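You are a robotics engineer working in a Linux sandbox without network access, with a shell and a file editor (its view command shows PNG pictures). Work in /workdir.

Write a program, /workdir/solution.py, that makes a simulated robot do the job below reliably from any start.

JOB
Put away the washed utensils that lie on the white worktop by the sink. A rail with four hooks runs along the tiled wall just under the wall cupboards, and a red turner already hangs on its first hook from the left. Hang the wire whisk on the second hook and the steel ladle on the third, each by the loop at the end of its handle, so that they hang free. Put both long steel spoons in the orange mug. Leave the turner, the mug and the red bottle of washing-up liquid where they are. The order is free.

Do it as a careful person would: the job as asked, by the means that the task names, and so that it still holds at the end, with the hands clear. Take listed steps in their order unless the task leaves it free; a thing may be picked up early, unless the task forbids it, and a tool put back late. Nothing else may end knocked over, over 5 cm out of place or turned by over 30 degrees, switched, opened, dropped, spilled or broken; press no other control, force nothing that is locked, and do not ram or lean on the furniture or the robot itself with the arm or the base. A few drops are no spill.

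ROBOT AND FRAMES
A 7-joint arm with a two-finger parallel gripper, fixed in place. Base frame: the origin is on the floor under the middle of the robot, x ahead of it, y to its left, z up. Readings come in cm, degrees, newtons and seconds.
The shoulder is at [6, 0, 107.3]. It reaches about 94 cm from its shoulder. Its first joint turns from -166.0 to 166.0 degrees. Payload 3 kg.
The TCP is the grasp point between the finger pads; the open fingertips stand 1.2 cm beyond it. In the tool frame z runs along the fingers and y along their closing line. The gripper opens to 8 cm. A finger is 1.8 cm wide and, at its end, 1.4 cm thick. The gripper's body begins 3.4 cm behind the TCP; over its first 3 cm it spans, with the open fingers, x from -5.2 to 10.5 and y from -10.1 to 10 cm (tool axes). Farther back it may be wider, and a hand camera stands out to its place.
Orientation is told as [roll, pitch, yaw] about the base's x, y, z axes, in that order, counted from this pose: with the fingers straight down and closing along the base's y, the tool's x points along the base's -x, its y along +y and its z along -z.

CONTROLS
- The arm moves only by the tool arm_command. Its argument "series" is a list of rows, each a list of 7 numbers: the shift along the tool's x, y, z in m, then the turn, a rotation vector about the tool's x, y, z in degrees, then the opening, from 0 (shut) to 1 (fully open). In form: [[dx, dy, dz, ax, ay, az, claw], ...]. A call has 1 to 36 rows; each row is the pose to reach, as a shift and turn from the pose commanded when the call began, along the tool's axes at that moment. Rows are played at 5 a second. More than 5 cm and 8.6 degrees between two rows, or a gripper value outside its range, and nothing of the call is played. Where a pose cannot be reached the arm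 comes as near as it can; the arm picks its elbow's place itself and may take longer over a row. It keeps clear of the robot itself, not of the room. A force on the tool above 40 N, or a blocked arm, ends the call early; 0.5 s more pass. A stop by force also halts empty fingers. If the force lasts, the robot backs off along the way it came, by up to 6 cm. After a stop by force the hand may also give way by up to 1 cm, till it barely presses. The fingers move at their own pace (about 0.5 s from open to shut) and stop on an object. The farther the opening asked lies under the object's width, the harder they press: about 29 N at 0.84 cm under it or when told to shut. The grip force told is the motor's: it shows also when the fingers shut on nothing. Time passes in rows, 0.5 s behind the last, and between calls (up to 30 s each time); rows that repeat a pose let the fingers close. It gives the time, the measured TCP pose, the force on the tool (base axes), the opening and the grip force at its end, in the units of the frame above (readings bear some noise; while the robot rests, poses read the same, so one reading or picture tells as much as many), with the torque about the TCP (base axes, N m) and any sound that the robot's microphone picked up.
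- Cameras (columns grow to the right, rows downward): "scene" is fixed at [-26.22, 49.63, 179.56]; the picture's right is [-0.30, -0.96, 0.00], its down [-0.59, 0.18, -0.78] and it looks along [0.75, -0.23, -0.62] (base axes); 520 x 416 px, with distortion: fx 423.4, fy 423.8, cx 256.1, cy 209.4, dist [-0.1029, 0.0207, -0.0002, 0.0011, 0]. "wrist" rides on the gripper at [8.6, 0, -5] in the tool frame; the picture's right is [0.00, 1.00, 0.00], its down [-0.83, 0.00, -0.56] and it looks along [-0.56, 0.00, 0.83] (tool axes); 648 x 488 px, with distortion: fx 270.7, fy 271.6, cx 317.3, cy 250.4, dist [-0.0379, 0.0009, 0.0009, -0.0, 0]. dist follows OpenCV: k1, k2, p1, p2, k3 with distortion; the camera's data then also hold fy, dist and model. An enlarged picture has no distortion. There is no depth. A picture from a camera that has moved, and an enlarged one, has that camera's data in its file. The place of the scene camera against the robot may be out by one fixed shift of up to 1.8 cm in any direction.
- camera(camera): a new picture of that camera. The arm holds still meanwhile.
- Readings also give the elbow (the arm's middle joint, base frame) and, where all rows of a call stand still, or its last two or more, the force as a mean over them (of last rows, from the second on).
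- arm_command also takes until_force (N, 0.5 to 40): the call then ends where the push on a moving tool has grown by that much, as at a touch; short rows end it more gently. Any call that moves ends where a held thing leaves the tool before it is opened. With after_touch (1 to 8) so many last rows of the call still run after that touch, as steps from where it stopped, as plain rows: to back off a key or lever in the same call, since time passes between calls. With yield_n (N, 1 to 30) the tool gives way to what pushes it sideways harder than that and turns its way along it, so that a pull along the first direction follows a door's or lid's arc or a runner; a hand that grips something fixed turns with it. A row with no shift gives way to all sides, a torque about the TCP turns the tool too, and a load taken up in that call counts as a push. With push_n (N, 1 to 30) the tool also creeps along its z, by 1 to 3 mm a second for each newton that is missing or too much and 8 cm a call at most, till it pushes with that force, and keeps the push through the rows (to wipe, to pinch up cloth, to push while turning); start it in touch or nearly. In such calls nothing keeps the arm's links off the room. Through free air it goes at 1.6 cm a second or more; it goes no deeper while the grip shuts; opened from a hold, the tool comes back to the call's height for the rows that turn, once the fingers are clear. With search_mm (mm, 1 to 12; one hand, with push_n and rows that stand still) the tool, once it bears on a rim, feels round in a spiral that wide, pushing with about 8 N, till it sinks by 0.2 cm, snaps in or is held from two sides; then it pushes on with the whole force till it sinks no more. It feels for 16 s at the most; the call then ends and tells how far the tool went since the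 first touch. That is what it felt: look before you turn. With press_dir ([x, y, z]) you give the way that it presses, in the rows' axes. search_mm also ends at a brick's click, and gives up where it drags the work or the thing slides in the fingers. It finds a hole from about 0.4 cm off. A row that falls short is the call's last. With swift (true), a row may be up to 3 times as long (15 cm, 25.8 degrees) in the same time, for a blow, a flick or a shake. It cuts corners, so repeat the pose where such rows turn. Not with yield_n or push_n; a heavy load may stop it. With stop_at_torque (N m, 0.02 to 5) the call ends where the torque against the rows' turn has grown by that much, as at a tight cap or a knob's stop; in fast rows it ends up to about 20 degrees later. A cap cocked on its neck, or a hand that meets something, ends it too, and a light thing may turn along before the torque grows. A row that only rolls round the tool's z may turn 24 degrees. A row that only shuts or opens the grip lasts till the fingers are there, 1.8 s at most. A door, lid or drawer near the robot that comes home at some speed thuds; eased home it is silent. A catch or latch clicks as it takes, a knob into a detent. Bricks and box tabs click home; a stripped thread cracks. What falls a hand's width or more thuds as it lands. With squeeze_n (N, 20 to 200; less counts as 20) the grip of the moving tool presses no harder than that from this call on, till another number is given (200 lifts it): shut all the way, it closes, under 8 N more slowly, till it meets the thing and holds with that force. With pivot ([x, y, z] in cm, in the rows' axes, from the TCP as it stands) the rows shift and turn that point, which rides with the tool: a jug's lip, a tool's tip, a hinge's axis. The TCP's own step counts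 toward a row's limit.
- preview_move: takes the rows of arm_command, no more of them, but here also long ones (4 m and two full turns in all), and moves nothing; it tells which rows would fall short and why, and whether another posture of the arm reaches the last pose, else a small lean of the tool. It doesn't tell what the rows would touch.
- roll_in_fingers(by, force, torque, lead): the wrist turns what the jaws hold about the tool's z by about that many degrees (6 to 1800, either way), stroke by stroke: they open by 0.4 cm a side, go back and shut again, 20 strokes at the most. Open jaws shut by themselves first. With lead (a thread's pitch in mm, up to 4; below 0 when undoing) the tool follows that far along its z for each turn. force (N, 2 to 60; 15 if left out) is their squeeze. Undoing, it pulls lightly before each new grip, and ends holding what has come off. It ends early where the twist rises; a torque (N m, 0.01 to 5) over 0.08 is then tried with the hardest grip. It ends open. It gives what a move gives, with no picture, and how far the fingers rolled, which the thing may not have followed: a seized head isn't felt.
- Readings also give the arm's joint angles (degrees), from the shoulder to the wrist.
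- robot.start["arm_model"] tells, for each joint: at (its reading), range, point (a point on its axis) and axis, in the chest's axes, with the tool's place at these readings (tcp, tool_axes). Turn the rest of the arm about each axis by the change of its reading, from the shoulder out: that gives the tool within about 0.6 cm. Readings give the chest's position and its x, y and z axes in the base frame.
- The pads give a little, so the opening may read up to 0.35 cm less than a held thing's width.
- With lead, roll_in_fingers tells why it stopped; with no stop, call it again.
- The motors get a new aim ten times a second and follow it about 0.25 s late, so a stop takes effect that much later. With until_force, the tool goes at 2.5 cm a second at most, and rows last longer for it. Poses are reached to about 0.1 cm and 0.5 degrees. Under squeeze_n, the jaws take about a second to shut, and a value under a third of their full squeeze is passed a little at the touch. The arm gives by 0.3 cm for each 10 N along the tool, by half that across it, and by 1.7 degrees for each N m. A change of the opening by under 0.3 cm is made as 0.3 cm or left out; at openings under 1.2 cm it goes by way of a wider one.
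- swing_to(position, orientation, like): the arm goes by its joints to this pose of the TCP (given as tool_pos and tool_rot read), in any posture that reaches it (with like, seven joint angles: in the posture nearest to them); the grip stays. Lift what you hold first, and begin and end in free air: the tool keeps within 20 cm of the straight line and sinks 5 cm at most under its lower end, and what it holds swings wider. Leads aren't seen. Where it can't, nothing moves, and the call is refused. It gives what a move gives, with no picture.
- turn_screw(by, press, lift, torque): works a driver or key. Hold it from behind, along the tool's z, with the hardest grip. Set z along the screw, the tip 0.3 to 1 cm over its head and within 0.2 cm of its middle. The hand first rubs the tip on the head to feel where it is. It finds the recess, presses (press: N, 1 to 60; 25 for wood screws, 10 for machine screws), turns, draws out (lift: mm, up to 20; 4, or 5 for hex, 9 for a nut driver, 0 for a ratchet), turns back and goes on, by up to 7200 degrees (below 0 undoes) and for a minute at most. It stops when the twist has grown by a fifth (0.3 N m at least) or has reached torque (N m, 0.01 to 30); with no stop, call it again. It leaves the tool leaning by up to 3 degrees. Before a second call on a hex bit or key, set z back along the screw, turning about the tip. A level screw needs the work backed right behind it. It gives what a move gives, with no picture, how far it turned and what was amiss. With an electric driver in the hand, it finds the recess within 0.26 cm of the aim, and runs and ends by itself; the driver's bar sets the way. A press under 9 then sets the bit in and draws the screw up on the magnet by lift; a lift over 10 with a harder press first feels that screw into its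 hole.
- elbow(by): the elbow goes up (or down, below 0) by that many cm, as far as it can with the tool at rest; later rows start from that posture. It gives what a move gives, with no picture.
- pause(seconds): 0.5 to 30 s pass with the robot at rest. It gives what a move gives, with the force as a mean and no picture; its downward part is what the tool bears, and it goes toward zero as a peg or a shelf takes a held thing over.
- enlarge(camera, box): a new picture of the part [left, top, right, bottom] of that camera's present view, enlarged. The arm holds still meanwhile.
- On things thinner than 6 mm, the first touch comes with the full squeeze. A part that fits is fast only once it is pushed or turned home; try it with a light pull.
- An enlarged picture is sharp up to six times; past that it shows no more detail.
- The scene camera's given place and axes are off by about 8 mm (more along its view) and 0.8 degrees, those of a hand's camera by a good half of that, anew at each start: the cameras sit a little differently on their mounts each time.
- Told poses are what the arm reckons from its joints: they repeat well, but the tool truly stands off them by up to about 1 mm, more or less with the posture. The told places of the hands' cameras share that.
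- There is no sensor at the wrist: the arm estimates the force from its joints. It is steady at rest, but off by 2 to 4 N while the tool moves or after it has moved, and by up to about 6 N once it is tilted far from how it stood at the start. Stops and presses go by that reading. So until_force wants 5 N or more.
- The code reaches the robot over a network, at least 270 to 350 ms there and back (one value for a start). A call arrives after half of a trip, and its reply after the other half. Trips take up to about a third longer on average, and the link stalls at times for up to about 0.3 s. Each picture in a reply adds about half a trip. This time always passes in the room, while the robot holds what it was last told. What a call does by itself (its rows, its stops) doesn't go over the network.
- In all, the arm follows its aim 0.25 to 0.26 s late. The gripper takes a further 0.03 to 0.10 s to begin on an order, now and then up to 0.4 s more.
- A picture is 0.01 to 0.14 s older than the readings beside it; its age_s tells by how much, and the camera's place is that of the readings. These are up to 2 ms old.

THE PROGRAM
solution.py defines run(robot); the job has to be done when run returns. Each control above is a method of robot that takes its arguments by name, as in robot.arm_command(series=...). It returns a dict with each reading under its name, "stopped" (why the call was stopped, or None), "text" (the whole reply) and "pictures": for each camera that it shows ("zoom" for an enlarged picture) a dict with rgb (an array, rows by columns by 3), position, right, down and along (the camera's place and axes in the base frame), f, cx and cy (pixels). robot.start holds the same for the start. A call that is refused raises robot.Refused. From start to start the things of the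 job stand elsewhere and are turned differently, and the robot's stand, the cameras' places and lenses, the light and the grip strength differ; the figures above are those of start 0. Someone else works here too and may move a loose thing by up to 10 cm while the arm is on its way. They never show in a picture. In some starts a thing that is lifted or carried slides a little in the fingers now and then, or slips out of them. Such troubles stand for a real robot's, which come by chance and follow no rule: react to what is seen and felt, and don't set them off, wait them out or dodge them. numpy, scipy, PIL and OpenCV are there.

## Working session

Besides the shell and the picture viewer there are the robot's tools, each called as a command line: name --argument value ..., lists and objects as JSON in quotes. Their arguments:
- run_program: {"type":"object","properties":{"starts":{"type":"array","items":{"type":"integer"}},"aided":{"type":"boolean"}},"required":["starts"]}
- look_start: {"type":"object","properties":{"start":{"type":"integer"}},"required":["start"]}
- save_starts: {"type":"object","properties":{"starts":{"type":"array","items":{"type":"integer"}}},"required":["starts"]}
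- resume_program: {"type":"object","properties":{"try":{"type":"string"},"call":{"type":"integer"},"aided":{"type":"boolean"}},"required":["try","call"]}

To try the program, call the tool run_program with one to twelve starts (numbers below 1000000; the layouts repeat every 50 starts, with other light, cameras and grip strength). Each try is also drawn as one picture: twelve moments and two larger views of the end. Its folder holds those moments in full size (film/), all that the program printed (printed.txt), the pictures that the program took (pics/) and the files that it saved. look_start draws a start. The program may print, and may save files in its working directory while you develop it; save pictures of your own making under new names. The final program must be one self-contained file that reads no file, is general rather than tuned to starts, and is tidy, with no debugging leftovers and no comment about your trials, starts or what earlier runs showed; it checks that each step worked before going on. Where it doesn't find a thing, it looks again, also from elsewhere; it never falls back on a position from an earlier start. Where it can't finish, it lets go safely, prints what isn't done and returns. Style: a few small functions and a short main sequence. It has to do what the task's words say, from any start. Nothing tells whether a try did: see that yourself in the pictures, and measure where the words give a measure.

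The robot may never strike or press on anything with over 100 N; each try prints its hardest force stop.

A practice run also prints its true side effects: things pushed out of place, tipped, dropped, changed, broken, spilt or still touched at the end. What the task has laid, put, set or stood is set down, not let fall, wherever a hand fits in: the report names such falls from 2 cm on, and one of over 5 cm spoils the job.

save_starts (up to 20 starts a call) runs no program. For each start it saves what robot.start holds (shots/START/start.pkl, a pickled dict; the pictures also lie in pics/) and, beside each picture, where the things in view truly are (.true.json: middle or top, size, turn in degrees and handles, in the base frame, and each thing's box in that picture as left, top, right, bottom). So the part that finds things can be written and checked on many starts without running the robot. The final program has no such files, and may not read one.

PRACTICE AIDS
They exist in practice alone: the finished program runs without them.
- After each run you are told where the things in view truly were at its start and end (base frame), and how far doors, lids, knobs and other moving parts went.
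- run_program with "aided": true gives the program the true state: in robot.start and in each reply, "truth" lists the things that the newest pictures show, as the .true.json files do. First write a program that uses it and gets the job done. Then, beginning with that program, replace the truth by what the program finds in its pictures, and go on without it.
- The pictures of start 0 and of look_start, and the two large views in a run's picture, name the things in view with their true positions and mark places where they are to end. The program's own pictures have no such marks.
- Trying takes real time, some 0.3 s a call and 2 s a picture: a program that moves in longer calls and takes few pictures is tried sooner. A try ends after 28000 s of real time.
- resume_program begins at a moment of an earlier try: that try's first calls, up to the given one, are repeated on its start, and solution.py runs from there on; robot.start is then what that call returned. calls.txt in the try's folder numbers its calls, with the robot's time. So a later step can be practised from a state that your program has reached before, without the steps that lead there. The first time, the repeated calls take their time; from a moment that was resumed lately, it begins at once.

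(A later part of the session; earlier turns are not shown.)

```bash
cd /workdir; cat src/a_geometry.py src/b_model.py src/c_arm.py
```

```text
"""Hang the whisk and the ladle on their hooks and stand both long spoons in the mug.

Lengths are in cm, angles in degrees and poses are 4 x 4 matrices.  Once the kitchen has been found in the
pictures, all is reckoned in its frame: x towards the wall, y to the left along it, z up from the floor, with
the origin under the second hook.
"""
import collections
import contextlib
import copy
import itertools

import cv2
import numpy as np
from scipy import ndimage
from scipy.spatial.transform import Rotation

X, Y, Z = np.eye(3)
RANDOM = np.random.default_rng(0)


class Failed(Exception):
    """A step did not work."""


# ---------------------------------------------------------------- geometry

def unit(v):
    return np.asarray(v, float) / np.linalg.norm(v, axis=-1, keepdims=True)


def pose(position=(0, 0, 0), axes=np.eye(3)):
    T = np.eye(4)
    T[:3, :3], T[:3, 3] = axes, position
    return T


def turn(axis, angle):
    return pose(axes=Rotation.from_rotvec(np.asarray(axis, float) * angle, degrees=True).as_matrix())


def nudge(six):
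    """The pose made of a shift and a rotation vector."""
    return pose(six[:3]) @ turn(six[3:], 1)


def as_six(T):
    return np.r_[T[:3, 3], Rotation.from_matrix(T[:3, :3]).as_rotvec(degrees=True)]


def between(A, B):
    """Pose B as seen from pose A."""
    return np.linalg.solve(A, B)


def back(tool, distance):
    return tool @ pose(-distance * Z)


def heading(v):
    return np.degrees(np.arctan2(v[1], v[0]))


def carry(T, points):
    return np.asarray(points, float) @ T[:3, :3].T + T[:3, 3]


def carry_balls(T, balls):
    return np.c_[carry(T, balls[:, :3]), balls[:, 3]]


def ball_row(first, last, count):
    """Balls (x, y, z, radius) evenly spaced from one to another."""
    return np.linspace(first, last, count)


def glide(A, B, step, swivel):
    """Poses after A up to B, at most so many cm and degrees apart."""
    six = as_six(between(A, B))
    count = int(max(np.linalg.norm(six[:3]) / step, np.linalg.norm(six[3:]) / swivel)) + 1
    return [A @ nudge(six * (k + 1) / count) for k in range(count)]


# ---------------------------------------------------------------- the arm and the kitchen as bodies

LINKS = [(0, 0, 0), (0, 0, -90), (0, 31.6, 90), (8.25, 0, 90), (-8.25, 38.4, -90), (0, 0, 90), (8.8, 0, 90)]
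SENSE, ZERO = np.array([1, 1, 1, -1, 1, -1, 1]), np.array([0, 0, 0, 0, 0, 180, 180])
LOWEST, HIGHEST = np.array([-160, -95, -160, 33, -160, -29, -206]), np.array([160, 95, 160, 166, 160, 157, 116])
SHOULDER, WRIST_TO_TCP = np.array([6, 0, 107.3]), 20.7
FINGERS_DOWN = np.diag([-1.0, 1, -1])
ARM_BALLS = {2: [(0, 0, -18, 6.2), (0, 0, -10, 6.2), (4, 2, -4, 6.2), (8.25, 5, 0, 6)],
             3: [(0, 0, 5, 6), (-4, 4, 1, 6.2), (-8.25, 10, 0, 6.2)],
             4: [(0, 0, -22, 6), (0, 4, -18, 5), (0, 8, -13, 3.8), (0, 9, -8, 3.8), (0, 8.3, 0, 5.2), (0, 4, 0, 5.4)],
             5: [(0, 0, 0.8, 5.2), (8.8, 4.3, 0, 5.3), (8.8, -1.5, 0, 4.8)]}
HAND_BALLS = np.vstack([ball_row((0, -8.3, z, 2.1), (0, 8.3, z, 2.1), 9) for z in (-5.2, -8.2)]
                       + [[(0, 0, -13.5, 5), (0, 7.5, -12, 2.8), (0, -7.5, -12, 2.8), (-3.8, 0, -6.4, 2.9),
                           (5.5, 0, -8, 1.4), (9.4, 0, -6.2, 2.4)]])
STAND_BALLS = np.vstack([ball_row((4, 0, 80, 11), (6, 0, 107, 10), 4), ball_row((-16, 17, 76, 5.5), (-16, 17, 150, 5.5), 14),
                         ball_row((-13, 10, 155, 9), (-13, 26, 155, 9), 3)])

WORKTOP = 91.0
FRONT, RIGHT_END, WALL = -56.2, -92.3, 5.5
SINK = (-46.7, 3.3, -6.8, 46.2)
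FURNITURE = np.array([                                 # boxes: lowest corner, highest corner
    [(FRONT, -300, 0), (99, 300, WORKTOP)],
    [(FRONT - 4, -300, 0), (99, 300, 86)],             # handles of the floor units
    [(WALL, -300, 0), (99, 300, 300)],
    [(-27.8, -300, 151.5), (99, 300, 300)],            # wall cupboards
    [(-32.5, -300, 155), (99, 300, 300)],              # their handles
    [(1.2, -30, 146), (99, 20, 150)],                  # rail
    [(-22.5, 18, 110), (3, 23, 128.5)],                # tap
    [(-5, 10, 91), (3, 26, 112)],
    [(-22, 32, 91), (99, 300, 128)],                   # second tap and soap
    [(-60, 50, 91), (99, 300, 135)],                   # things beyond the sink
    [(-1.5, 8.3, 119), (2, 11.7, 144)],                # turner
    [(-2, 6, 110), (2, 14, 120)],
    [(-7, -42.5, 91), (2, -33, 114)],                  # bottle
    [(-25.2, -67.5, 91), (99, -44.2, 117)],            # waste dryer
    [(-28.5, -60.5, 110), (-24, -51, 116)],            # the handle of its lid
    [(-25, -91, 91), (99, -69.5, 132.5)],              # water purifier
    [(-39, -91, 116), (99, -69.5, 132.5)],
    [(-37.5, -88.5, 91), (99, -71.5, 93.3)],           # its tray
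    [(-60, -300, 0), (99, -93, 104)],                  # things on the next table
    [(-30, -300, 0), (99, -91, 150)]])


def link_poses(base, joints):
    """For n postures, the poses of the seven links and of the tool: n x 8 x 4 x 4."""
    angles = np.radians(np.atleast_2d(joints) * SENSE + ZERO)
    T, poses = base @ pose(SHOULDER), []
    for (length, offset, twist), c, s in zip(LINKS, np.cos(angles.T), np.sin(angles.T)):
        ct, st = np.cos(np.radians(twist)), np.sin(np.radians(twist))
        step = np.tile([[0, 0, 0, length], [0, 0, -st, -st * offset], [0, 0, ct, ct * offset], [0, 0, 0, 1]], (len(c), 1, 1))
        step[:, :3, :2] = np.array([[c, -s], [s * ct, c * ct], [s * st, c * st]]).transpose(2, 0, 1)
        T = T @ step
        poses.append(T)
    return np.stack(poses + [T @ pose(WRIST_TO_TCP * Z)], 1)


def solve_joints(base, goal, seeds, rounds=40):
    """The postures near the seeds that bring the tool to the goal, and which of them do."""
    joints = np.array(np.atleast_2d(seeds), float)
    for _ in range(rounds):
        links = link_poses(base, joints)
        tool = links[:, 7]
        miss = np.c_[(goal[:3, 3] - tool[:, :3, 3]) / 30,
                     Rotation.from_matrix(goal[:3, :3] @ tool[:, :3, :3].transpose(0, 2, 1)).as_rotvec()]
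        there = np.abs(miss).max(1) < 0.002
        if there.all():
            break
        axes = links[:, :7, :3, 2] * SENSE[:, None]
        J = np.concatenate([np.cross(axes, tool[:, None, :3, 3] - links[:, :7, :3, 3]) / 30, axes], 2)
        J[((joints <= LOWEST) | (joints >= HIGHEST)) & (RANDOM.random(joints.shape) < 0.7)] = 0
        step = (J @ np.linalg.solve(J.transpose(0, 2, 1) @ J + 0.001 * np.eye(6), miss[..., None]))[..., 0]
        step *= 0.5 / np.maximum(np.abs(step).max(1, keepdims=True), 0.5)
        joints = np.clip(joints + np.degrees(step), LOWEST, HIGHEST)
    return joints, there


def placed(poses, balls):
    """Balls that ride on each of n poses: n x balls x 4."""
    balls = np.asarray(balls, float)
    centres = balls[:, :3] @ poses[:, :3, :3].transpose(0, 2, 1) + poses[:, None, :3, 3]
    return np.concatenate([centres, np.broadcast_to(balls[:, 3:], centres.shape[:2] + (1,))], 2)


def gap_to_boxes(balls, boxes):
    x, y, z = (np.maximum(boxes[:, 0, k] - balls[..., k, None], balls[..., k, None] - boxes[:, 1, k]) for k in range(3))
    distance = np.sqrt(sum(np.maximum(outside, 0) ** 2 for outside in (x, y, z))) + np.minimum(np.maximum(np.maximum(x, y), z), 0)
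    return (distance.min(-1) - balls[..., 3]).min(-1, initial=99)


def gap_to_balls(balls, others):
    a, b = balls[..., :3], others[..., :3].swapaxes(-1, -2)
    distance = np.sqrt(np.abs((a ** 2).sum(-1, keepdims=True) + (b ** 2).sum(-2, keepdims=True) - 2 * a @ b))
    return ((distance - others[..., None, :, 3]).min(-1, initial=99) - balls[..., 3]).min(-1, initial=99)


def finger_balls(opening):
    return np.array([(x, side * (opening / 2 + y), z, r) for side in (-1, 1)
                     for x, y, z, r in ((0.3, 0.7, 0.5, 0.7), (-0.3, 0.7, 0.5, 0.7), (0, 0.7, -0.5, 0.9), (0, 1.7, -2.2, 1.2))])


# ---------------------------------------------------------------- moving

NO_BALLS = np.zeros((0, 4))
MOST_ELBOW_LEAN = 0.55                                 # the sine of it; farther out the robot picks postures of its own
OVER_THINGS = WORKTOP + 9                              # between places the hand keeps above all that lies about
SAFE = np.array([(FRONT + 6, -70, 0), (0, SINK[2] - 11, 120)])     # what slips in this box falls a short way, onto the worktop


def connect(ends, free):
    """A chain of postures between two, by two random trees that grow together; empty if they don't."""
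    trees = [[[end]] for end in ends]
    for attempt in range(1500):
        sample = ends[0] + RANDOM.random() * (ends[1] - ends[0]) + RANDOM.normal(0, min(8 + attempt / 3, 60), 7)
        sample, reached = np.clip(sample, LOWEST, HIGHEST), []
        for tree in trees:
            branch = min(tree, key=lambda way: np.linalg.norm(way[-1] - sample))
            nearer = branch[-1] + 20 * unit(sample - branch[-1] + 1e-9)
            if free(branch[-1], sample):
                tree.append(branch + [sample])
                reached.append(tree[-1])
            elif free(branch[-1], nearer):
                tree.append(branch + [nearer])
        if len(reached) == 2:
            return reached[0] + reached[1][-2::-1]
    return []


def shortened(way, free):
    """The chain of postures, with its corners left out or pulled in as far as there is room."""
    for _ in range(30 * len(way)):
        k = RANDOM.integers(1, len(way) - 1)
        corner = way[k] + RANDOM.random(7) ** 2 * ((way[k - 1] + way[k + 1]) / 2 - way[k])
        if len(way) > 3 and free(way[k - 1], way[k + 1]):
            del way[k]
        elif free(way[k - 1], corner, way[k + 1]):
            way[k] = corner
    return way


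class Arm:
    """The robot, with what is known of the room round it."""

    def __init__(self, robot):
        self.robot = robot
        self.base = np.eye(4)                          # the robot's place in the kitchen
        self.mount = np.eye(4)                         # the hand camera's true place, seen from its told one
        self.clutter = {}                              # balls round each loose thing, by name
        self.holding, self.held = None, np.eye(4)      # the name of the held thing and its pose in the tool's frame
        self.load = NO_BALLS                           # balls round it, in the same frame
        self.refused = []                              # postures that the robot would not go to
        self.reading = robot.start
        self.told = self.measured()                    # the pose last commanded, in the robot's frame
        self.opening = min(8.0, self.width)

    def measured(self):
        axes = Rotation.from_euler("xyz", self.reading["tool_rot"], degrees=True).as_matrix() @ FINGERS_DOWN
        return pose(self.reading["tool_pos"], axes)

    tool = property(lambda self: self.base @ self.measured())
    aim = property(lambda self: self.base @ self.told)
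    joints = property(lambda self: np.array(self.reading["joint angles"], float))
    width = property(lambda self: self.reading["gripper_width"])

    @contextlib.contextmanager
    def allowing(self, name):
        """For a while, let the hand come to the named thing."""
        balls = self.clutter.pop(name)
        try:
            yield
        finally:
            self.clutter[name] = balls

    def emptied(self):
        """A twin for planning that leaves the load out."""
        twin = copy.copy(self)
        twin.load = NO_BALLS
        return twin

    def tool_for(self, place):
        """The tool's pose that puts the held thing in this one."""
        return place @ np.linalg.inv(self.held)

    def gap(self, balls, boxes=FURNITURE):
        """For n sets of balls, the room that each leaves."""
        around = np.vstack([carry_balls(self.base, STAND_BALLS[4:]), *self.clutter.values()])
        return np.minimum(gap_to_boxes(balls, boxes), gap_to_balls(balls, around))

    def hand_room(self, tools, opening=None):
        """For n poses of the tool, the room round the hand and its load.  Only the fingers may touch the worktop."""
        fingers = np.vstack([finger_balls(self.opening if opening is None else opening), self.load])
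        return np.minimum(self.gap(placed(tools, HAND_BALLS)), self.gap(placed(tools, fingers), FURNITURE[2:]) + 0.3)

    def room(self, joints, opening=None, above=0):
        """For n postures, the room round the arm, its hand and its load; the last two also keep above a height."""
        links = link_poses(self.base, joints)
        limbs = {k: placed(links[:, k], balls) for k, balls in ARM_BALLS.items()}
        hand, load = placed(links[:, 7], np.vstack([HAND_BALLS, finger_balls(self.opening)])), placed(links[:, 7], self.load)
        trunk = np.concatenate([limbs[2], placed(np.tile(self.base, (len(links), 1, 1)), STAND_BALLS[:4])], 1)
        return np.min([self.hand_room(links[:, 7], opening), self.gap(np.concatenate([*limbs.values()], 1)) - 1,
                       gap_to_balls(np.concatenate([limbs[5], hand], 1), trunk) - 1,
                       gap_to_balls(load, np.concatenate([trunk, limbs[3], limbs[4]], 1)),
                       np.concatenate([hand, load], 1).dot([0, 0, 1, -1]).min(1) - above,
                       60 * (MOST_ELBOW_LEAN - np.abs(links[:, 3, 2, 2])),
                       *[np.abs(joints - posture).max(1) / 4 - 2 for posture in self.refused]], 0)

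    def ranked(self, tools, costs, opening=None):
        """The numbers of those poses that are free and within reach, the cheapest and most comfortable first."""
        tools = np.array(tools)
        wrist = tools[:, :3, 3] - WRIST_TO_TCP * tools[:, :3, 2] - carry(self.base, SHOULDER)
        reach = np.hypot((wrist * tools[:, :3, 2]).sum(1), np.linalg.norm(np.cross(wrist, tools[:, :3, 2]), axis=1) - LINKS[6][0])
        room = self.hand_room(tools, opening)
        costs = costs + 2 * np.exp(-np.maximum(room, 0)) + np.exp((np.abs(reach - 47) - 23) / 2)
        return [k for k in np.argsort(costs) if room[k] > 0.4 and 22 < reach[k] < 70.8]

    def plan(self, ways, opening, away=0):
        """Of the ways, which come best first, an early one that the arm follows with ease: its number and first posture.

        At the end of a way the hand lets go and draws back by 'away'."""
        options, empty = [], self.emptied()
        for number, way in enumerate(ways):
            if options and len(options) > 4 * (min(options)[0] - 1):
                break
            poses = [T for A, B in zip(way, way[1:]) for T in glide(A, B, 3, 10)]
            retreat = glide(way[-1], back(way[-1], away), 3, 10)
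            if min(self.hand_room(np.array([way[0], *poses]), opening).min(), empty.hand_room(np.array(retreat), opening).min()) > 0.3:
                starts = self.postures(way[0])
                paths = self.follow(starts[self.room(starts, opening) > 0.3][:12], poses + retreat)
                rooms = np.array([min(self.room(path[:-len(retreat)], opening).min(), empty.room(path, opening).min()) for path in paths])
                costs = [self.strain(path).max() + np.abs(path[0] - self.joints).mean() / 100 for path in paths] + np.exp(-rooms)
                if (rooms > 0.3).any():
                    best = np.argmin(costs + 99 * (rooms <= 0.3))
                    options.append((costs[best] + len(options) / 10, number, paths[best][0]))
        if not options:
            raise Failed("the arm can't get there")
        return min(options)[1:]

    def postures(self, goal, count=60):
        """Postures that put the tool at the goal, the handiest first."""
        seeds = RANDOM.uniform(LOWEST, HIGHEST, (count, 7))
        reach = carry(np.linalg.inv(self.base), goal[:3, 3]) - SHOULDER
        seeds[:, :3] = RANDOM.normal((np.degrees(np.arctan2(reach[1], reach[0])), 10, 0), (35, 30, 45), (count, 3))
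        seeds[0] = self.joints
        joints, there = solve_joints(self.base, goal, np.clip(seeds, LOWEST, HIGHEST))
        joints = joints[there]
        return joints[np.argsort(self.strain(joints) + np.abs(joints - self.joints).mean(1) / 100)]

    def strain(self, joints):
        """How near postures are to the joints' limits, to a straight wrist and to a dropped elbow."""
        slack = np.minimum(joints - LOWEST, HIGHEST - joints)
        elbow = link_poses(self.base, joints)[:, 3, 2, 3]
        return np.exp(-slack / 8).sum(1) + np.exp(-(joints[:, 5] / 12) ** 2) / 2 + (140 - elbow) / 25

    def follow(self, starts, poses):
        """The postures that the arm passes through along the poses, from each of the starts from which it can."""
        paths = starts[:, None]
        for goal in poses:
            joints, there = solve_joints(self.base, goal, paths[:, -1], 12)
            paths = np.hstack([paths, joints[:, None]])[there & (np.abs(joints - paths[:, -1]).max(1) < 30)]
        return paths

    def go_along(self, joints, poses):
        """How many of the poses the arm gets through with ease from this posture, and its posture there."""
        for count, goal in enumerate(poses):
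            paths = self.follow(joints[None], [goal])
            if not len(paths) or self.room(paths[0, 1:], above=OVER_THINGS)[0] < min(2, self.room(paths[0, :1])[0] - 0.1):
                return count, joints
            joints = paths[0, 1]
        return len(poses), joints

    def route(self, goal, stray):
        """Postures on a free way from the present one to the goal, if one is found.  A load may stray so far from where it is safe."""
        ends = np.array([self.joints, goal])
        at_ends = self.room(ends, above=OVER_THINGS)
        middle = lambda joints: placed(link_poses(self.base, joints)[:, 7], self.load)[..., :3].mean(1) if len(self.load) else SAFE
        bounds = np.vstack([SAFE, middle(ends)])

        def free(*corners):
            line = np.vstack([np.linspace(a, b, int(np.abs(b - a).max() / 2) + 2) for a, b in zip(corners, corners[1:])])
            from_ends = np.abs(line[:, None] - ends).max(2)
            return ((np.abs(middle(line) - (bounds.min(0) + bounds.max(0)) / 2) < np.ptp(bounds, axis=0) / 2 + stray).all()
                    and (self.room(line, above=OVER_THINGS) > np.minimum(3, (at_ends - 0.3 + from_ends / 12).min(1))).all())

        return list(ends) if free(*ends) else shortened(connect(ends, free), free)

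    def swing(self, start, goal):
        """Go straight in the joints, in steps that are the shorter the less room there is; tells whether the arm did."""
        line = np.linspace(start, goal, 9)
        tools = link_poses(np.eye(4), line)[:, 7]
        places = tools[:, :3, 3]
        bulge = np.linalg.norm(places - np.linspace(places[0], places[-1], 9), axis=1).max()
        if np.abs(goal - start).max() > max(22, 4 * self.room(line).min()) or bulge > 6 or places[:, 2].min() < places[[0, -1], 2].min() - 2:
            return self.swing(start, line[4]) and self.swing(line[4], goal)
        with contextlib.suppress(self.robot.Refused):
            angles = Rotation.from_matrix(tools[-1, :3, :3] @ FINGERS_DOWN).as_euler("xyz", degrees=True)
            self.reading = self.robot.swing_to(position=places[-1].tolist(), orientation=angles.tolist(), like=goal.tolist())
            self.arrived(tools[-1])
            if np.abs(self.joints - goal)[3:].max() < 8:
                return True
        note("refused", start, goal, self.joints)
        self.refused.append(goal)
        return False

    def arrived(self, told, may_stop=False):
        off = as_six(between(told, self.measured()))
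        short = np.linalg.norm(off[:3]) > 0.8 or np.linalg.norm(off[3:]) > 4
        self.told = self.measured() if self.reading["stopped"] or short else told
        if (self.reading["stopped"] or short) and not may_stop:
            raise Failed(f"the arm stopped: {self.reading['stopped'] or 'short of its aim'}")

    def travel(self, goal):
        for stray in (2, 10, 99, 99):
            way = self.route(goal, stray)
            if way and all(self.swing(start, end) for start, end in zip(way, way[1:])):
                return
        raise Failed("the arm finds no way there")

    def move(self, *poses, step=4.0, swivel=8.0, openings=(), **options):
        """Take the tool through the poses in straight lines, then the fingers through the openings."""
        rows = [(T, self.opening) for A, B in zip((self.aim, *poses), poses) for T in glide(A, B, step, swivel)]
        rows += [(poses[-1] if poses else self.aim, opening) for opening in openings]
        self.opening = rows[-1][1]
        for k in range(0, len(rows), 36):
            series = [[*(as_six(between(self.aim, T)) / (100, 100, 100, 1, 1, 1)), opening / 8] for T, opening in rows[k:k + 36]]
            self.reading = self.robot.arm_command(series=np.array(series).tolist(), **options)
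            self.arrived(between(self.base, rows[k:k + 36][-1][0]), may_stop=bool(options))
            if self.reading["stopped"]:
                break

    def approach(self, goal):
        """Go near things, slowly enough to stop gently at one that is not where it seems."""
        self.move(goal, step=0.5, until_force=14)
        if self.reading["stopped"]:
            raise Failed("the hand met something on its way")

    def release(self, openings, distance):
        """Open the fingers step by step and draw the hand straight back."""
        self.move(openings=openings)
        self.holding, self.load = None, NO_BALLS
        self.move(back(self.aim, distance), step=1.5)

    def look(self, points=None, margin=1.0):
        """A picture from the hand camera, enlarged round the points if any are given."""
        if points is None:
            return View(self, self.robot.camera(camera="wrist")["pictures"]["wrist"])
        start = self.robot.start["pictures"]["wrist"]
        size = np.array(start["rgb"].shape[1::-1])
        seen = carry(np.linalg.inv(self.tool @ self.lens), np.atleast_2d(points))
        pixels = start["f"] * seen[:, :2] / seen[:, 2:] + (start["cx"], start["cy"])
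        half = np.ptp(pixels, axis=0) / 2 + margin * start["f"] / seen[:, 2].min()
        half = size * np.clip((half / size).max(), 1 / 12, 0.499)
        middle = np.clip((pixels.max(0) + pixels.min(0)) / 2, half, size - half)
        box = np.r_[middle - half, middle + half].round().astype(int).tolist()
        return View(self, self.robot.enlarge(camera="wrist", box=box)["pictures"]["zoom"])

    @property
    def lens(self):
        """The hand camera's pose in the tool's frame."""
        start = self.robot.start
        axes = Rotation.from_euler("xyz", start["tool_rot"], degrees=True).as_matrix() @ FINGERS_DOWN
        return between(pose(start["tool_pos"], axes), camera_pose(start["pictures"]["wrist"])) @ self.mount

    def face(self, target, eyes, rolls=range(0, 360, 30)):
        """Go with the empty hand where its camera looks at the target from the first of the eyes that it can get to, and open it."""
        for eye in eyes:
            along = unit(np.subtract(target, eye))
            right = unit(np.cross(along, Z + 0.01 * X))
            upright = pose(eye, np.c_[right, np.cross(along, right), along])
            joints = np.vstack([self.postures(upright @ turn(Z, roll) @ turn(X, -12) @ np.linalg.inv(self.lens), 8) for roll in rolls])
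            joints = joints[self.room(joints, 8, OVER_THINGS) > 2]
            if len(joints):
                break
        else:
            raise Failed("no free place to look from")
        self.travel(joints[np.argmin(self.strain(joints) + np.abs(joints - self.joints).mean(1) / 25)])
        if self.opening < 8:
            self.move(openings=(8, 8))
```

```bash
cd /workdir; cat src/d_view.py src/e_kitchen.py src/f_things.py
```

```text
# ---------------------------------------------------------------- seeing

def camera_pose(picture):
    axes = np.column_stack([picture[k] for k in ("right", "down", "along")])
    return pose(picture["position"], Rotation.from_matrix(axes).as_matrix())


class View:
    """A picture from the hand camera, without distortion and with the hand itself masked out."""

    def __init__(self, arm, picture):
        self.arm, self.told, self.tool, self.cache = arm, camera_pose(picture), arm.measured(), {}
        self.riding = False
        self.focal = np.array([picture["f"], picture.get("fy", picture["f"])])
        self.centre = np.array([picture["cx"], picture["cy"]])
        self.rgb = np.ascontiguousarray(picture["rgb"])
        if "dist" in picture:
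            K = np.r_[np.c_[np.diag(self.focal), self.centre], [Z]]
            self.rgb = cv2.undistort(self.rgb, K, np.array(picture["dist"], float))
        self.dark = np.median(self.rgb) < 25
        if self.dark:                                  # it is mostly grain then, so four pixels are made one
            self.rgb = 8 * cv2.resize(self.rgb.astype(np.float32), None, fx=0.5, fy=0.5, interpolation=cv2.INTER_AREA)
            self.focal, self.centre = self.focal / 2, self.centre / 2 - 0.25
        self.shade = np.log(self.rgb.mean(2, dtype=np.float32) + 12)
        self.mask = np.ones(self.shade.shape, np.uint8)
        self.hide(carry_balls(arm.tool, ball_row((2.5, -9, -4.4, 1.15), (2.5, 9, -4.4, 1.15), 37)))
        self.with_fingers = self.mask
        self.hide(carry_balls(arm.tool, finger_balls(arm.width)))

    @property
    def pose(self):
        return (np.linalg.inv(self.tool) if self.riding else self.arm.base) @ self.told @ self.arm.mount

    def in_hand(self):
        """The same view in the tool's frame, for the fingers and what they hold."""
        twin = copy.copy(self)
        twin.riding, twin.mask, twin.cache = True, self.with_fingers, {}
        return twin

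    def in_colour(self):
        """The same view with orange for dark."""
        twin, logs = copy.copy(self), np.log(self.rgb.astype(np.float32) + 12)
        twin.shade, twin.cache = (logs[..., 2] - logs[..., 0]) / 2, {}
        return twin

    def hide(self, balls):
        """Leave out what these balls cover."""
        self.mask, self.cache = self.mask.copy(), {}
        for pixel, depth, radius in zip(*self.project(balls[:, :3]), balls[:, 3]):
            if depth > 1:
                cv2.circle(self.mask, tuple(pixel.astype(int)), int((radius + 0.5) * self.focal[0] / depth), 0, -1)

    def project(self, points):
        """Pixels and depths of points."""
        seen = carry(np.linalg.inv(self.pose), points)
        return self.focal * seen[..., :2] / np.maximum(seen[..., 2:], 0.01) + self.centre, seen[..., 2]

    def sample(self, image, points):
        """What an image that goes with this view holds at a 2-D array of points; 0 out of view."""
        pixels = np.clip(self.project(points)[0], -9, 9999).astype(np.float32)
        return cv2.remap(image, pixels, None, cv2.INTER_LINEAR)

    def shows(self, points):
        """The share of the points that are in view."""
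        return self.sample(self.mask, np.reshape(points, (1, -1, 3))).mean()

    def slopes(self, blur):
        """The gradient of the brightness less its soft part, which shadows make, measured against the contrast nearby."""
        if blur not in self.cache:
            sharp = self.shade - ndimage.gaussian_filter(self.shade, 2.5 * blur)
            slope = np.dstack([ndimage.gaussian_filter(sharp, blur, order) for order in ((0, 1), (1, 0))]) * blur * 1.5
            nearby = np.sqrt(ndimage.gaussian_filter((slope ** 2).sum(2), 3 * blur))
            self.cache[blur] = slope * (self.mask / (nearby + 0.012))[..., None]
        return self.cache[blur]

    def flat_slopes(self, grid):
        """The direction of the brightness's gradient on a level grid."""
        slope = np.dstack([ndimage.gaussian_filter(self.sample(self.shade, grid), 0.8, order) for order in ((1, 0), (0, 1))])
        return slope * cv2.erode(self.sample(self.mask, grid), np.ones((5, 5)))[..., None] / (np.linalg.norm(slope, axis=2, keepdims=True) + 0.025)

    def edge_fit(self, outline, poses, blur, flipped, slack):
        """How well each point of an outline lies on an edge, give or take so many blurs, for each of n poses: n x points.

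        A row of an outline is a point on a rod's axis, the rod's direction, its radius, whose sign picks the side,
        and the face of a flat part that it borders, for the sides change places when that is seen from behind.
        The thing should be darker than its ground; the reverse counts by the factor 'flipped'."""
        seen = (np.linalg.inv(self.pose) @ poses).astype(np.float32)
        axes, outline = seen[:, :3, :3].transpose(0, 2, 1), outline.astype(np.float32)
        points = outline[:, :3] @ axes + seen[:, None, :3, 3]
        across = np.cross(outline[:, 3:6] @ axes, points)
        across /= np.linalg.norm(across, axis=2, keepdims=True) + 1e-6
        across[(outline[:, 7:] @ axes * points).sum(2) > 0] *= -1
        points += across * outline[:, 6:7]
        pixels = self.focal * points[..., :2] / np.maximum(points[..., 2:], 0.01) + self.centre
        outward = across[..., :2] * np.sign(outline[:, 6:7]) / (np.linalg.norm(across[..., :2], axis=2, keepdims=True) + 1e-6)
        pixels, best = np.clip(pixels, -999, 9999).astype(np.float32), -9
        for k in np.linspace(-slack, slack, 2 * int(np.ceil(slack / 2)) + 1).tolist():
            slope = cv2.remap(self.slopes(blur), pixels + k * blur * outward, None, cv2.INTER_LINEAR)
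            rise = slope[..., 0] * outward[..., 0] + slope[..., 1] * outward[..., 1]
            skew = np.abs(slope[..., 0] * outward[..., 1] - slope[..., 1] * outward[..., 0])
            best = np.maximum(best, (np.maximum(rise, -flipped * rise) - skew) * (1 - (k / (slack + 2)) ** 2))
        return best


def edge(*corners, spacing=0.4):
    """The outline of an edge through the corners, with the darker side on its right as seen from above."""
    return rod(*[(*corner, 1e-4) for corner in corners], spacing=spacing, sides=(1,))


def rod(*corners, spacing=0.4, sides=(1, -1), face=(0, 0, 0)):
    """The outline of a round rod through the corners (x, y, z, radius)."""
    corners = np.array(corners, float)
    run = np.r_[0, np.cumsum(np.linalg.norm(np.diff(corners[:, :3], axis=0), axis=1))]
    knots = np.linspace(0, run[-1], int(run[-1] / spacing) + 2)
    line = np.column_stack([np.interp(knots, run, column) for column in corners.T])
    middle, direction = (line[1:] + line[:-1]) / 2, unit(np.diff(line[:, :3], axis=0))
    return np.vstack([np.c_[middle[:, :3], direction, side * middle[:, 3], np.tile(face, (len(middle), 1))] for side in sides])


def moved(T, outline):
    return np.c_[carry(T, outline[:, :3]), outline[:, 3:6] @ T[:3, :3].T, outline[:, 6], outline[:, 7:] @ T[:3, :3].T]


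def arc(radius_x, radius_y, first=360, last=0, count=17):
    angles = np.radians(np.linspace(first, last, count))
    return np.c_[radius_x * np.cos(angles), radius_y * np.sin(angles), np.zeros(count)]


def match(views, outline, poses, blur, flipped=0.5, slack=0):
    return np.mean([view.edge_fit(outline, poses, blur, flipped, slack).mean(1) for view in views], 0)


def likeliest(found):
    """Of pairs of a pose and a score, that with the highest score."""
    return max(found, key=lambda one: one[1])


def nudges(sixes):
    poses = np.tile(np.eye(4), (len(sixes), 1, 1))
    poses[:, :3, 3], poses[:, :3, :3] = sixes[:, :3], Rotation.from_rotvec(sixes[:, 3:], degrees=True).as_matrix()
    return poses


def fit(views, outline, start, spread, blur=1.1, flipped=0.5, tries=4, toll=0.002):
    """The pose near the start at which an outline matches best, and how well.

    It is sought within a spread along and about the start's axes; to go that far along one costs the toll."""
    spread, found = np.asarray(spread, float), []
    pixels = [views[0].project(carry(start @ T, outline[::5, :3]))[0] for T in nudges(RANDOM.normal(0, spread, (20, 6)))]
    widest = np.clip(2 * np.median(np.linalg.norm(np.std(pixels, 0), axis=1)) / blur, 2, 16)
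    for attempt in range(tries):
        mean, scatter = RANDOM.normal(0, 0.5 * (attempt > 0), 6), np.eye(6)
        for slack in [*np.geomspace(widest, 2, int(np.log2(widest)))[attempt % 2:], 0]:
            for _ in range(6):
                draws = np.vstack([mean, RANDOM.multivariate_normal(mean, scatter, 120)])
                scores = match(views, outline, start @ nudges(draws * spread), blur, flipped, slack) - (draws ** 2 * toll).sum(1)
                elite = draws[np.argsort(-scores)[:15]]
                scatter = 0.15 * scatter + (elite - mean).T @ (elite - mean) / len(elite)
                mean = elite.mean(0)
            scatter = 4 * scatter + 0.002 * np.eye(6)
        found.append((start @ nudge(elite[0] * spread), scores.max()))
    return likeliest(found)


def flat_grid(corners, height, cell):
    xs, ys = (np.arange(low, high, cell) for low, high in zip(*corners))
    return np.stack(np.meshgrid(xs, ys, [height], indexing="ij"), -1)[:, :, 0]


def search(slopes, grid, outline, yaws, count):
    """The likeliest poses of a flat outline, given the slopes of the brightness on a level grid."""
    cell = grid[1, 0, 0] - grid[0, 0, 0]
    reach = int(np.linalg.norm(outline[:, :2], axis=1).max() / cell + np.abs(outline[:, 6]).max() / cell) + 2
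    best, best_yaw = np.zeros(grid.shape[:2]), np.zeros(grid.shape[:2])
    for yaw in yaws:
        turned = moved(turn(Z, yaw), outline)
        outward = np.cross(Z, turned[:, 3:6])
        cells = ((turned[:, :3] + outward * outline[:, 6:7]) / cell).round().astype(int) + reach
        stencil = np.zeros((2 * reach + 1, 2 * reach + 1, 3), np.float32)
        stencil[cells[:, 0], cells[:, 1]] = outward * np.sign(outline[:, 6:7])
        scores = sum(cv2.filter2D(slopes[..., k], -1, stencil[..., k], borderType=cv2.BORDER_CONSTANT) for k in (0, 1))
        scores /= np.count_nonzero(stencil.any(2))
        best_yaw[scores > best] = yaw
        best = np.maximum(best, scores)
    found = []
    for _ in range(count):
        j, i = cv2.minMaxLoc(best)[3]
        found.append(pose(grid[i, j]) @ turn(Z, best_yaw[i, j]))
        cv2.circle(best, (j, i), 8, 0, -1)
    return found


# ---------------------------------------------------------------- the camera's seat and the kitchen's place

PAD = np.array([(0.865, 4.15, 0.92), (0.865, 4.92, 0.92), (0.865, 4.94, -0.6), (0.865, 4.83, -0.6), (-0.865, 4.83, -0.6), (-0.865, 4, -0.6)])
PADS_OUTLINE = np.vstack([edge(*PAD, spacing=0.06), edge(*PAD[::-1] * (1, -1, 1), spacing=0.06)])
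KITCHEN_OUTLINE = np.vstack([
    edge((FRONT, 60, WORKTOP), (FRONT, RIGHT_END, WORKTOP), (-26, RIGHT_END, WORKTOP), spacing=2),
    edge(*[(SINK[i], SINK[j], WORKTOP + 0.1) for i, j in ((1, 2), (0, 2), (0, 3), (1, 3))], spacing=1.5),
    edge((-24.2, -67, WORKTOP), (-24.2, -45, WORKTOP), spacing=1.5),
    edge((-37, -86, WORKTOP), (-37, -74, WORKTOP), spacing=1.5)])


def calibrate(arm, views):
    """Find how the hand camera truly sits, from where it sees the pads of the open fingers."""
    along = pose(axes=arm.lens[:3, :3])
    pads, _ = fit([view.in_hand() for view in views], moved(np.linalg.inv(along), PADS_OUTLINE), along, (0.35, 0.35, 0.5, 0, 0, 0.6), flipped=0)
    arm.mount = arm.mount @ between(arm.lens, along @ between(pads, arm.lens))


def find_kitchen(view):
    """The likeliest poses of the kitchen in the robot's frame, by the edges of the worktop and of the sink."""
    grid = flat_grid(((-20, -130), (130, 130)), WORKTOP, 1)
    middle = pose((-45, -20, WORKTOP))
    guesses = search(view.flat_slopes(grid), grid, moved(np.linalg.inv(middle), KITCHEN_OUTLINE), np.arange(-60, 150, 1.5), 6)
    return [refine_kitchen([view], guess @ np.linalg.inv(middle)) for guess in guesses]


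def refine_kitchen(views, guess):
    middle = pose((-45, -20, 0))
    outline = moved(np.linalg.inv(middle), KITCHEN_OUTLINE)
    return fit(views, outline, guess @ middle, (0.8, 0.8, 0, 0, 0, 0.8), flipped=0, tries=1)[0] @ np.linalg.inv(middle)



# ---------------------------------------------------------------- the things

class Kind:
    """A kind of thing.  Its origin is at the end of its handle, and its x axis points out of that end."""

    def __init__(self, outline, balls, rests, width=0.0, shown=None, play=None):
        self.outline, self.balls = np.vstack(outline), np.vstack(balls)
        self.rests = [pose((WORKTOP + height) * Z) @ turn(Y, pitch) @ turn(X, roll) for height, pitch, roll in rests]  # the usual one first
        self.width, self.opening = width, width + 1.8  # where it is gripped
        self.shown, self.play = shown, play            # the outline that shows in the hand, and the slips that it can tell


def strip(*corners, spacing=0.4, rim=1e-4):
    """The outline of a flat strip, given the corners of its left edge with x growing."""
    left = np.array([(x, y - rim, z, rim) for x, y, z in corners])
    return np.vstack([rod(*side, spacing=spacing, sides=(1,), face=Z) for side in (left, left[::-1] * (1, -1, 1, 1))])


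WHISK = Kind([rod((-11.3, 0, 0, 1.03), (-1, 0, 0, 1.03)), edge((-0.8, 0.9, 0), (-0.8, -0.9, 0), spacing=0.15),
              rod((-26.3, 0, 0, 2.35), (-24, 0, 0, 2.75), (-22, 0, 0, 2.55), (-20, 0, 0, 2.1), (-16, 0, 0, 1.15), (-12, 0, 0, 0.6), spacing=0.6)],
             [ball_row((-3, 0, 0, 1.1), (-16, 0, 0, 1.1), 8), ball_row((-19, 0, 0, 2), (-25, 0, 0, 3.2), 4)],
             [(0.98, 4.1, 0)], width=2.08, shown=rod((-5, 0, 0, 1.04), (-1.1, 0, 0, 1.04), spacing=0.1), play=(0, 0.15, 0, 0, 0, 0.4))
WHISK_LOOP = np.vstack([rod((-0.6, 0, -0.43, 0.1), *np.c_[carry(turn(X, 90), arc(0.5, 0.5, -90, 90, 9)), np.full(9, 0.1)], (-0.6, 0, 0.43, 0.1), spacing=0.06),
                        rod((-6, 0, 0, 1.04), (-1.1, 0, 0, 1.04), spacing=0.12)])
DOME = np.array([(-0.98, 1, 0.17), (-0.88, 0.92, 0.17), (-0.78, 0.77, 0.17), (-0.61, 0.48, 0.17), (-0.545, 0.25, 0.17)])
WHISK_END = np.vstack([edge(*DOME, spacing=0.04), edge(*DOME[::-1] * (1, -1, 1), spacing=0.04)])
LADLE_STRIP = [(-16, 0.55, 0.87), (-15, 0.565, 0.87), (-13, 0.6, 0.87), (-11, 0.645, 0.87), (-9.3, 0.688, 0.87)]
LADLE_ROLLED = np.array([(1.6, -4.3, 30), (1.55, -1.3, 54), (1.2, 5, 84), (1.3, 11.6, 115), (1.3, 16.8, 150)])
LADLE_BOWL = np.array([-26, 0, 5.3])
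LADLE = Kind([strip((-22, 0.5, 1.1), (-17.4, 0.53, 0.9), *LADLE_STRIP, (-5, 0.83, 0.87), (-2.4, 0.96, 0.87), (0.3, 1.02, 0.87), rim=0.1),
              moved(pose((-25.3, 0, 5.5)) @ turn(Y, 86), rod(*np.c_[arc(4, 4, count=33), np.full(33, 0.05)], spacing=0.5, sides=(1,), face=Z)),
              rod((-27.8, 0, 5.2, 3.7), (-25.5, 0, 5.5, 4.1), spacing=0.3)],
             [ball_row((-3, 0, 0.9, 1), (-24, 0, 1.2, 1), 12), carry_balls(pose((-27, 0, 5.3)) @ turn(Y, 82), np.c_[arc(2.3, 2.3, count=7), np.full(7, 2.3)])],
             [(1.6, -5.3, 0), (1, 19, 180), *LADLE_ROLLED, *LADLE_ROLLED * (1, 1, -1)],
             width=1.14, shown=strip(*LADLE_STRIP, spacing=0.1), play=(0, 0.2, 0.4, 0, 7, 0.7))
SPOON_HANDLE = strip((-15.8, 0.29, 0), (0, 0.46, 0), spacing=0.5)
SPOON = Kind([SPOON_HANDLE, moved(pose((-18.35, 0, 0)), edge(*arc(2.58, 1.98, 345, 15), spacing=0.3)), edge((0, 0.46, 0), (0, -0.46, 0), spacing=0.15)],
             [ball_row((-0.4, 0, 0, 0.5), (-15.4, 0, 0, 0.5), 16), np.c_[arc(1.8, 1.2, count=9) - (18.35, 0, 0), np.full(9, 0.8)]],
             [(0.3, 1.2, 0)], width=0.82, play=(0.5, 0.2, 0, 0, 0, 0.8),
             shown=np.vstack([SPOON_HANDLE, edge((0, 0.46, 0), (0, -0.46, 0), spacing=0.06)]))
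MUG_HANDLE = np.array([(4.2, 0, -1.5, 0.55), (6.4, 0, -1.5, 0.55), (7.3, 0, -2.6, 0.55), (7.2, 0, -5, 0.55), (6, 0, -6.6, 0.55), (4.2, 0, -7, 0.55)])
MUG = Kind([rod(*np.c_[arc(3.88, 3.88, count=49), np.full(49, 0.18)], spacing=0.2), rod((0, 0, -8, 3.9), (0, 0, -0.5, 4)), rod(*MUG_HANDLE, spacing=0.25)],
           [np.c_[arc(3.3, 3.3, count=13) - (0, 0, z), np.full(13, 1)] for z in (0.8, 2.8, 4.8, 6.8)] + [MUG_HANDLE + (0, 0, 0, 0.4)],
           [(9.3, 0, 0)])
SINK_BOX = [(SINK[0], SINK[2], 0), (SINK[1], SINK[3], 99)]
WORK_AREA = ((FRONT - 12, RIGHT_END - 6), (WALL - 1, 0))


def on_worktop(points, margin):
    balls = np.c_[points, np.full(len(points), margin)]
    return points[:, 0].min() > FRONT + margin and points[:, 1].min() > RIGHT_END + margin and gap_to_boxes(balls, np.array([SINK_BOX])) > 0


def may_lie(kind, place):
    """Whether the worktop bears a thing in this pose, with nothing in its way."""
    balls = carry_balls(place, kind.balls)
    return on_worktop(np.average(balls[:, :3], 0, balls[:, 3])[None], 0.1) and gap_to_boxes(balls, FURNITURE[2:]) > -2


def level(place):
    """The frame on the floor under a thing, with its heading."""
    return pose(place[:3, 3] * (1, 1, 0)) @ turn(Z, heading(place[:3, 0]))


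def roll_of(place):
    """By how much a thing is rolled about its handle."""
    return np.degrees(np.arctan2(place[2, 1], place[2, 2]))


def settle(view, kind, guess, spread=1.0, tries=4):
    """The pose near the guess in which a thing lies on the worktop, and how well it matches there."""
    middle = level(guess) @ pose(kind.outline[:, :3].mean(0) * (1, 1, 0) + WORKTOP * Z)
    found, score = fit([view], moved(between(middle, guess), kind.outline), middle, np.multiply((0.8, 0.4, 0, 0, 0, 2.5), spread), tries=tries)
    return found @ between(middle, guess), score


def likeness(views, kind, place):
    """How well a thing in this pose agrees with the views; the weakest quarter of its outline counts most."""
    outline = kind.outline
    shown = sum(view.sample(view.mask, carry(place, outline[None, :, :3]))[0].astype(float) for view in views)
    scores = sum(view.edge_fit(outline, place[None], 1.1, 0.5, 1)[0] for view in views) / np.maximum(shown, 1)
    left = outline[:, 1] + outline[:, 3] * outline[:, 6] > 0
    quarters = 2 * left + (outline[:, 0] > np.median(outline[:, 0]))
    return (scores.mean() + min(scores[quarters == k].mean() for k in range(4))) / 2


def bare_grid(height):
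    """A level grid at a height over the worktop, and which of its cells are clear of its edges and of the furniture."""
    grid = flat_grid(WORK_AREA, WORKTOP, 0.35)
    bare = gap_to_boxes(np.dstack([grid, np.ones(grid.shape[:2])])[:, :, None], np.r_[FURNITURE[2:], [SINK_BOX]]) > 0
    return grid + height * Z, bare & (np.abs(grid[..., 0] - FRONT) > 1) & (grid[..., 1] > RIGHT_END + 1)


def sightings(views, kind):
    """Poses in which a thing of this kind may lie on the worktop, each with how well it matches."""
    grid, bare = bare_grid(np.median(carry(kind.rests[0], kind.outline[:, :3])[:, 2]) - WORKTOP)
    for view in views:
        for guess in search(view.flat_slopes(grid) * bare[..., None], grid, kind.outline, range(0, 360, 3), 3):
            place = settle(view, kind, level(guess) @ kind.rests[0], 0.6, 1)[0]
            yield place, likeness(views, kind, place)


def dark_patches(views):
    """The three darkest patches of the size of the ladle's bowl: the points under them, and how dark they are."""
    grid, bare = bare_grid(4.3)
    shown = np.array([view.sample(view.mask, grid) * bare * (grid[..., 0] > FRONT) for view in views])
    shades = [ndimage.gaussian_filter(view.sample(view.shade, grid), 0.7) for view in views]
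    dark = np.clip([2 * cv2.morphologyEx(shade, cv2.MORPH_BLACKHAT, np.ones((33, 33))) - 0.6 for shade in shades], 0, 1)
    patches = ndimage.gaussian_filter((shown * dark).sum(0) / np.maximum(shown.sum(0), 1), 6)
    for _ in range(3):
        _, darkness, _, (j, i) = cv2.minMaxLoc(patches)
        cv2.circle(patches, (j, i), 16, 0, -1)
        yield grid[i, j] * (1, 1, 0), darkness


def ladle_sightings(views):
    """The ladle may have rolled on its bowl, so that is sought first, and then the handle all round it."""
    around = np.array([[turn(Z, yaw) @ pose(-carry(rest, LADLE_BOWL) * (1, 1, 0)) @ rest for yaw in np.arange(0, 360, 1.5)] for rest in LADLE.rests])
    for patch, darkness in dark_patches(views):
        poses = pose(patch) @ around
        scores = np.array([match(views, LADLE.outline, row, 1.1, slack=4) for row in poses])
        for k, view in itertools.product(np.argsort(-scores.max(1))[:4], views):
            place = settle(view, LADLE, poses[k, scores[k].argmax()], 0.6, 1)[0]
            astray = np.linalg.norm((carry(place, LADLE_BOWL) - patch)[:2])
            yield place, (scores[k].max() + likeness(views, LADLE, place)) / 2 - 0.03 * astray ** 2 + 0.4 * (darkness - 0.5)


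def spot(views, kind):
    """The pose in which a thing of this kind most likely lies on the worktop, and how well it matches."""
    found = ladle_sightings(views) if kind is LADLE else sightings(views, kind)
    return likeliest((place, score * may_lie(kind, place)) for place, score in found)
```

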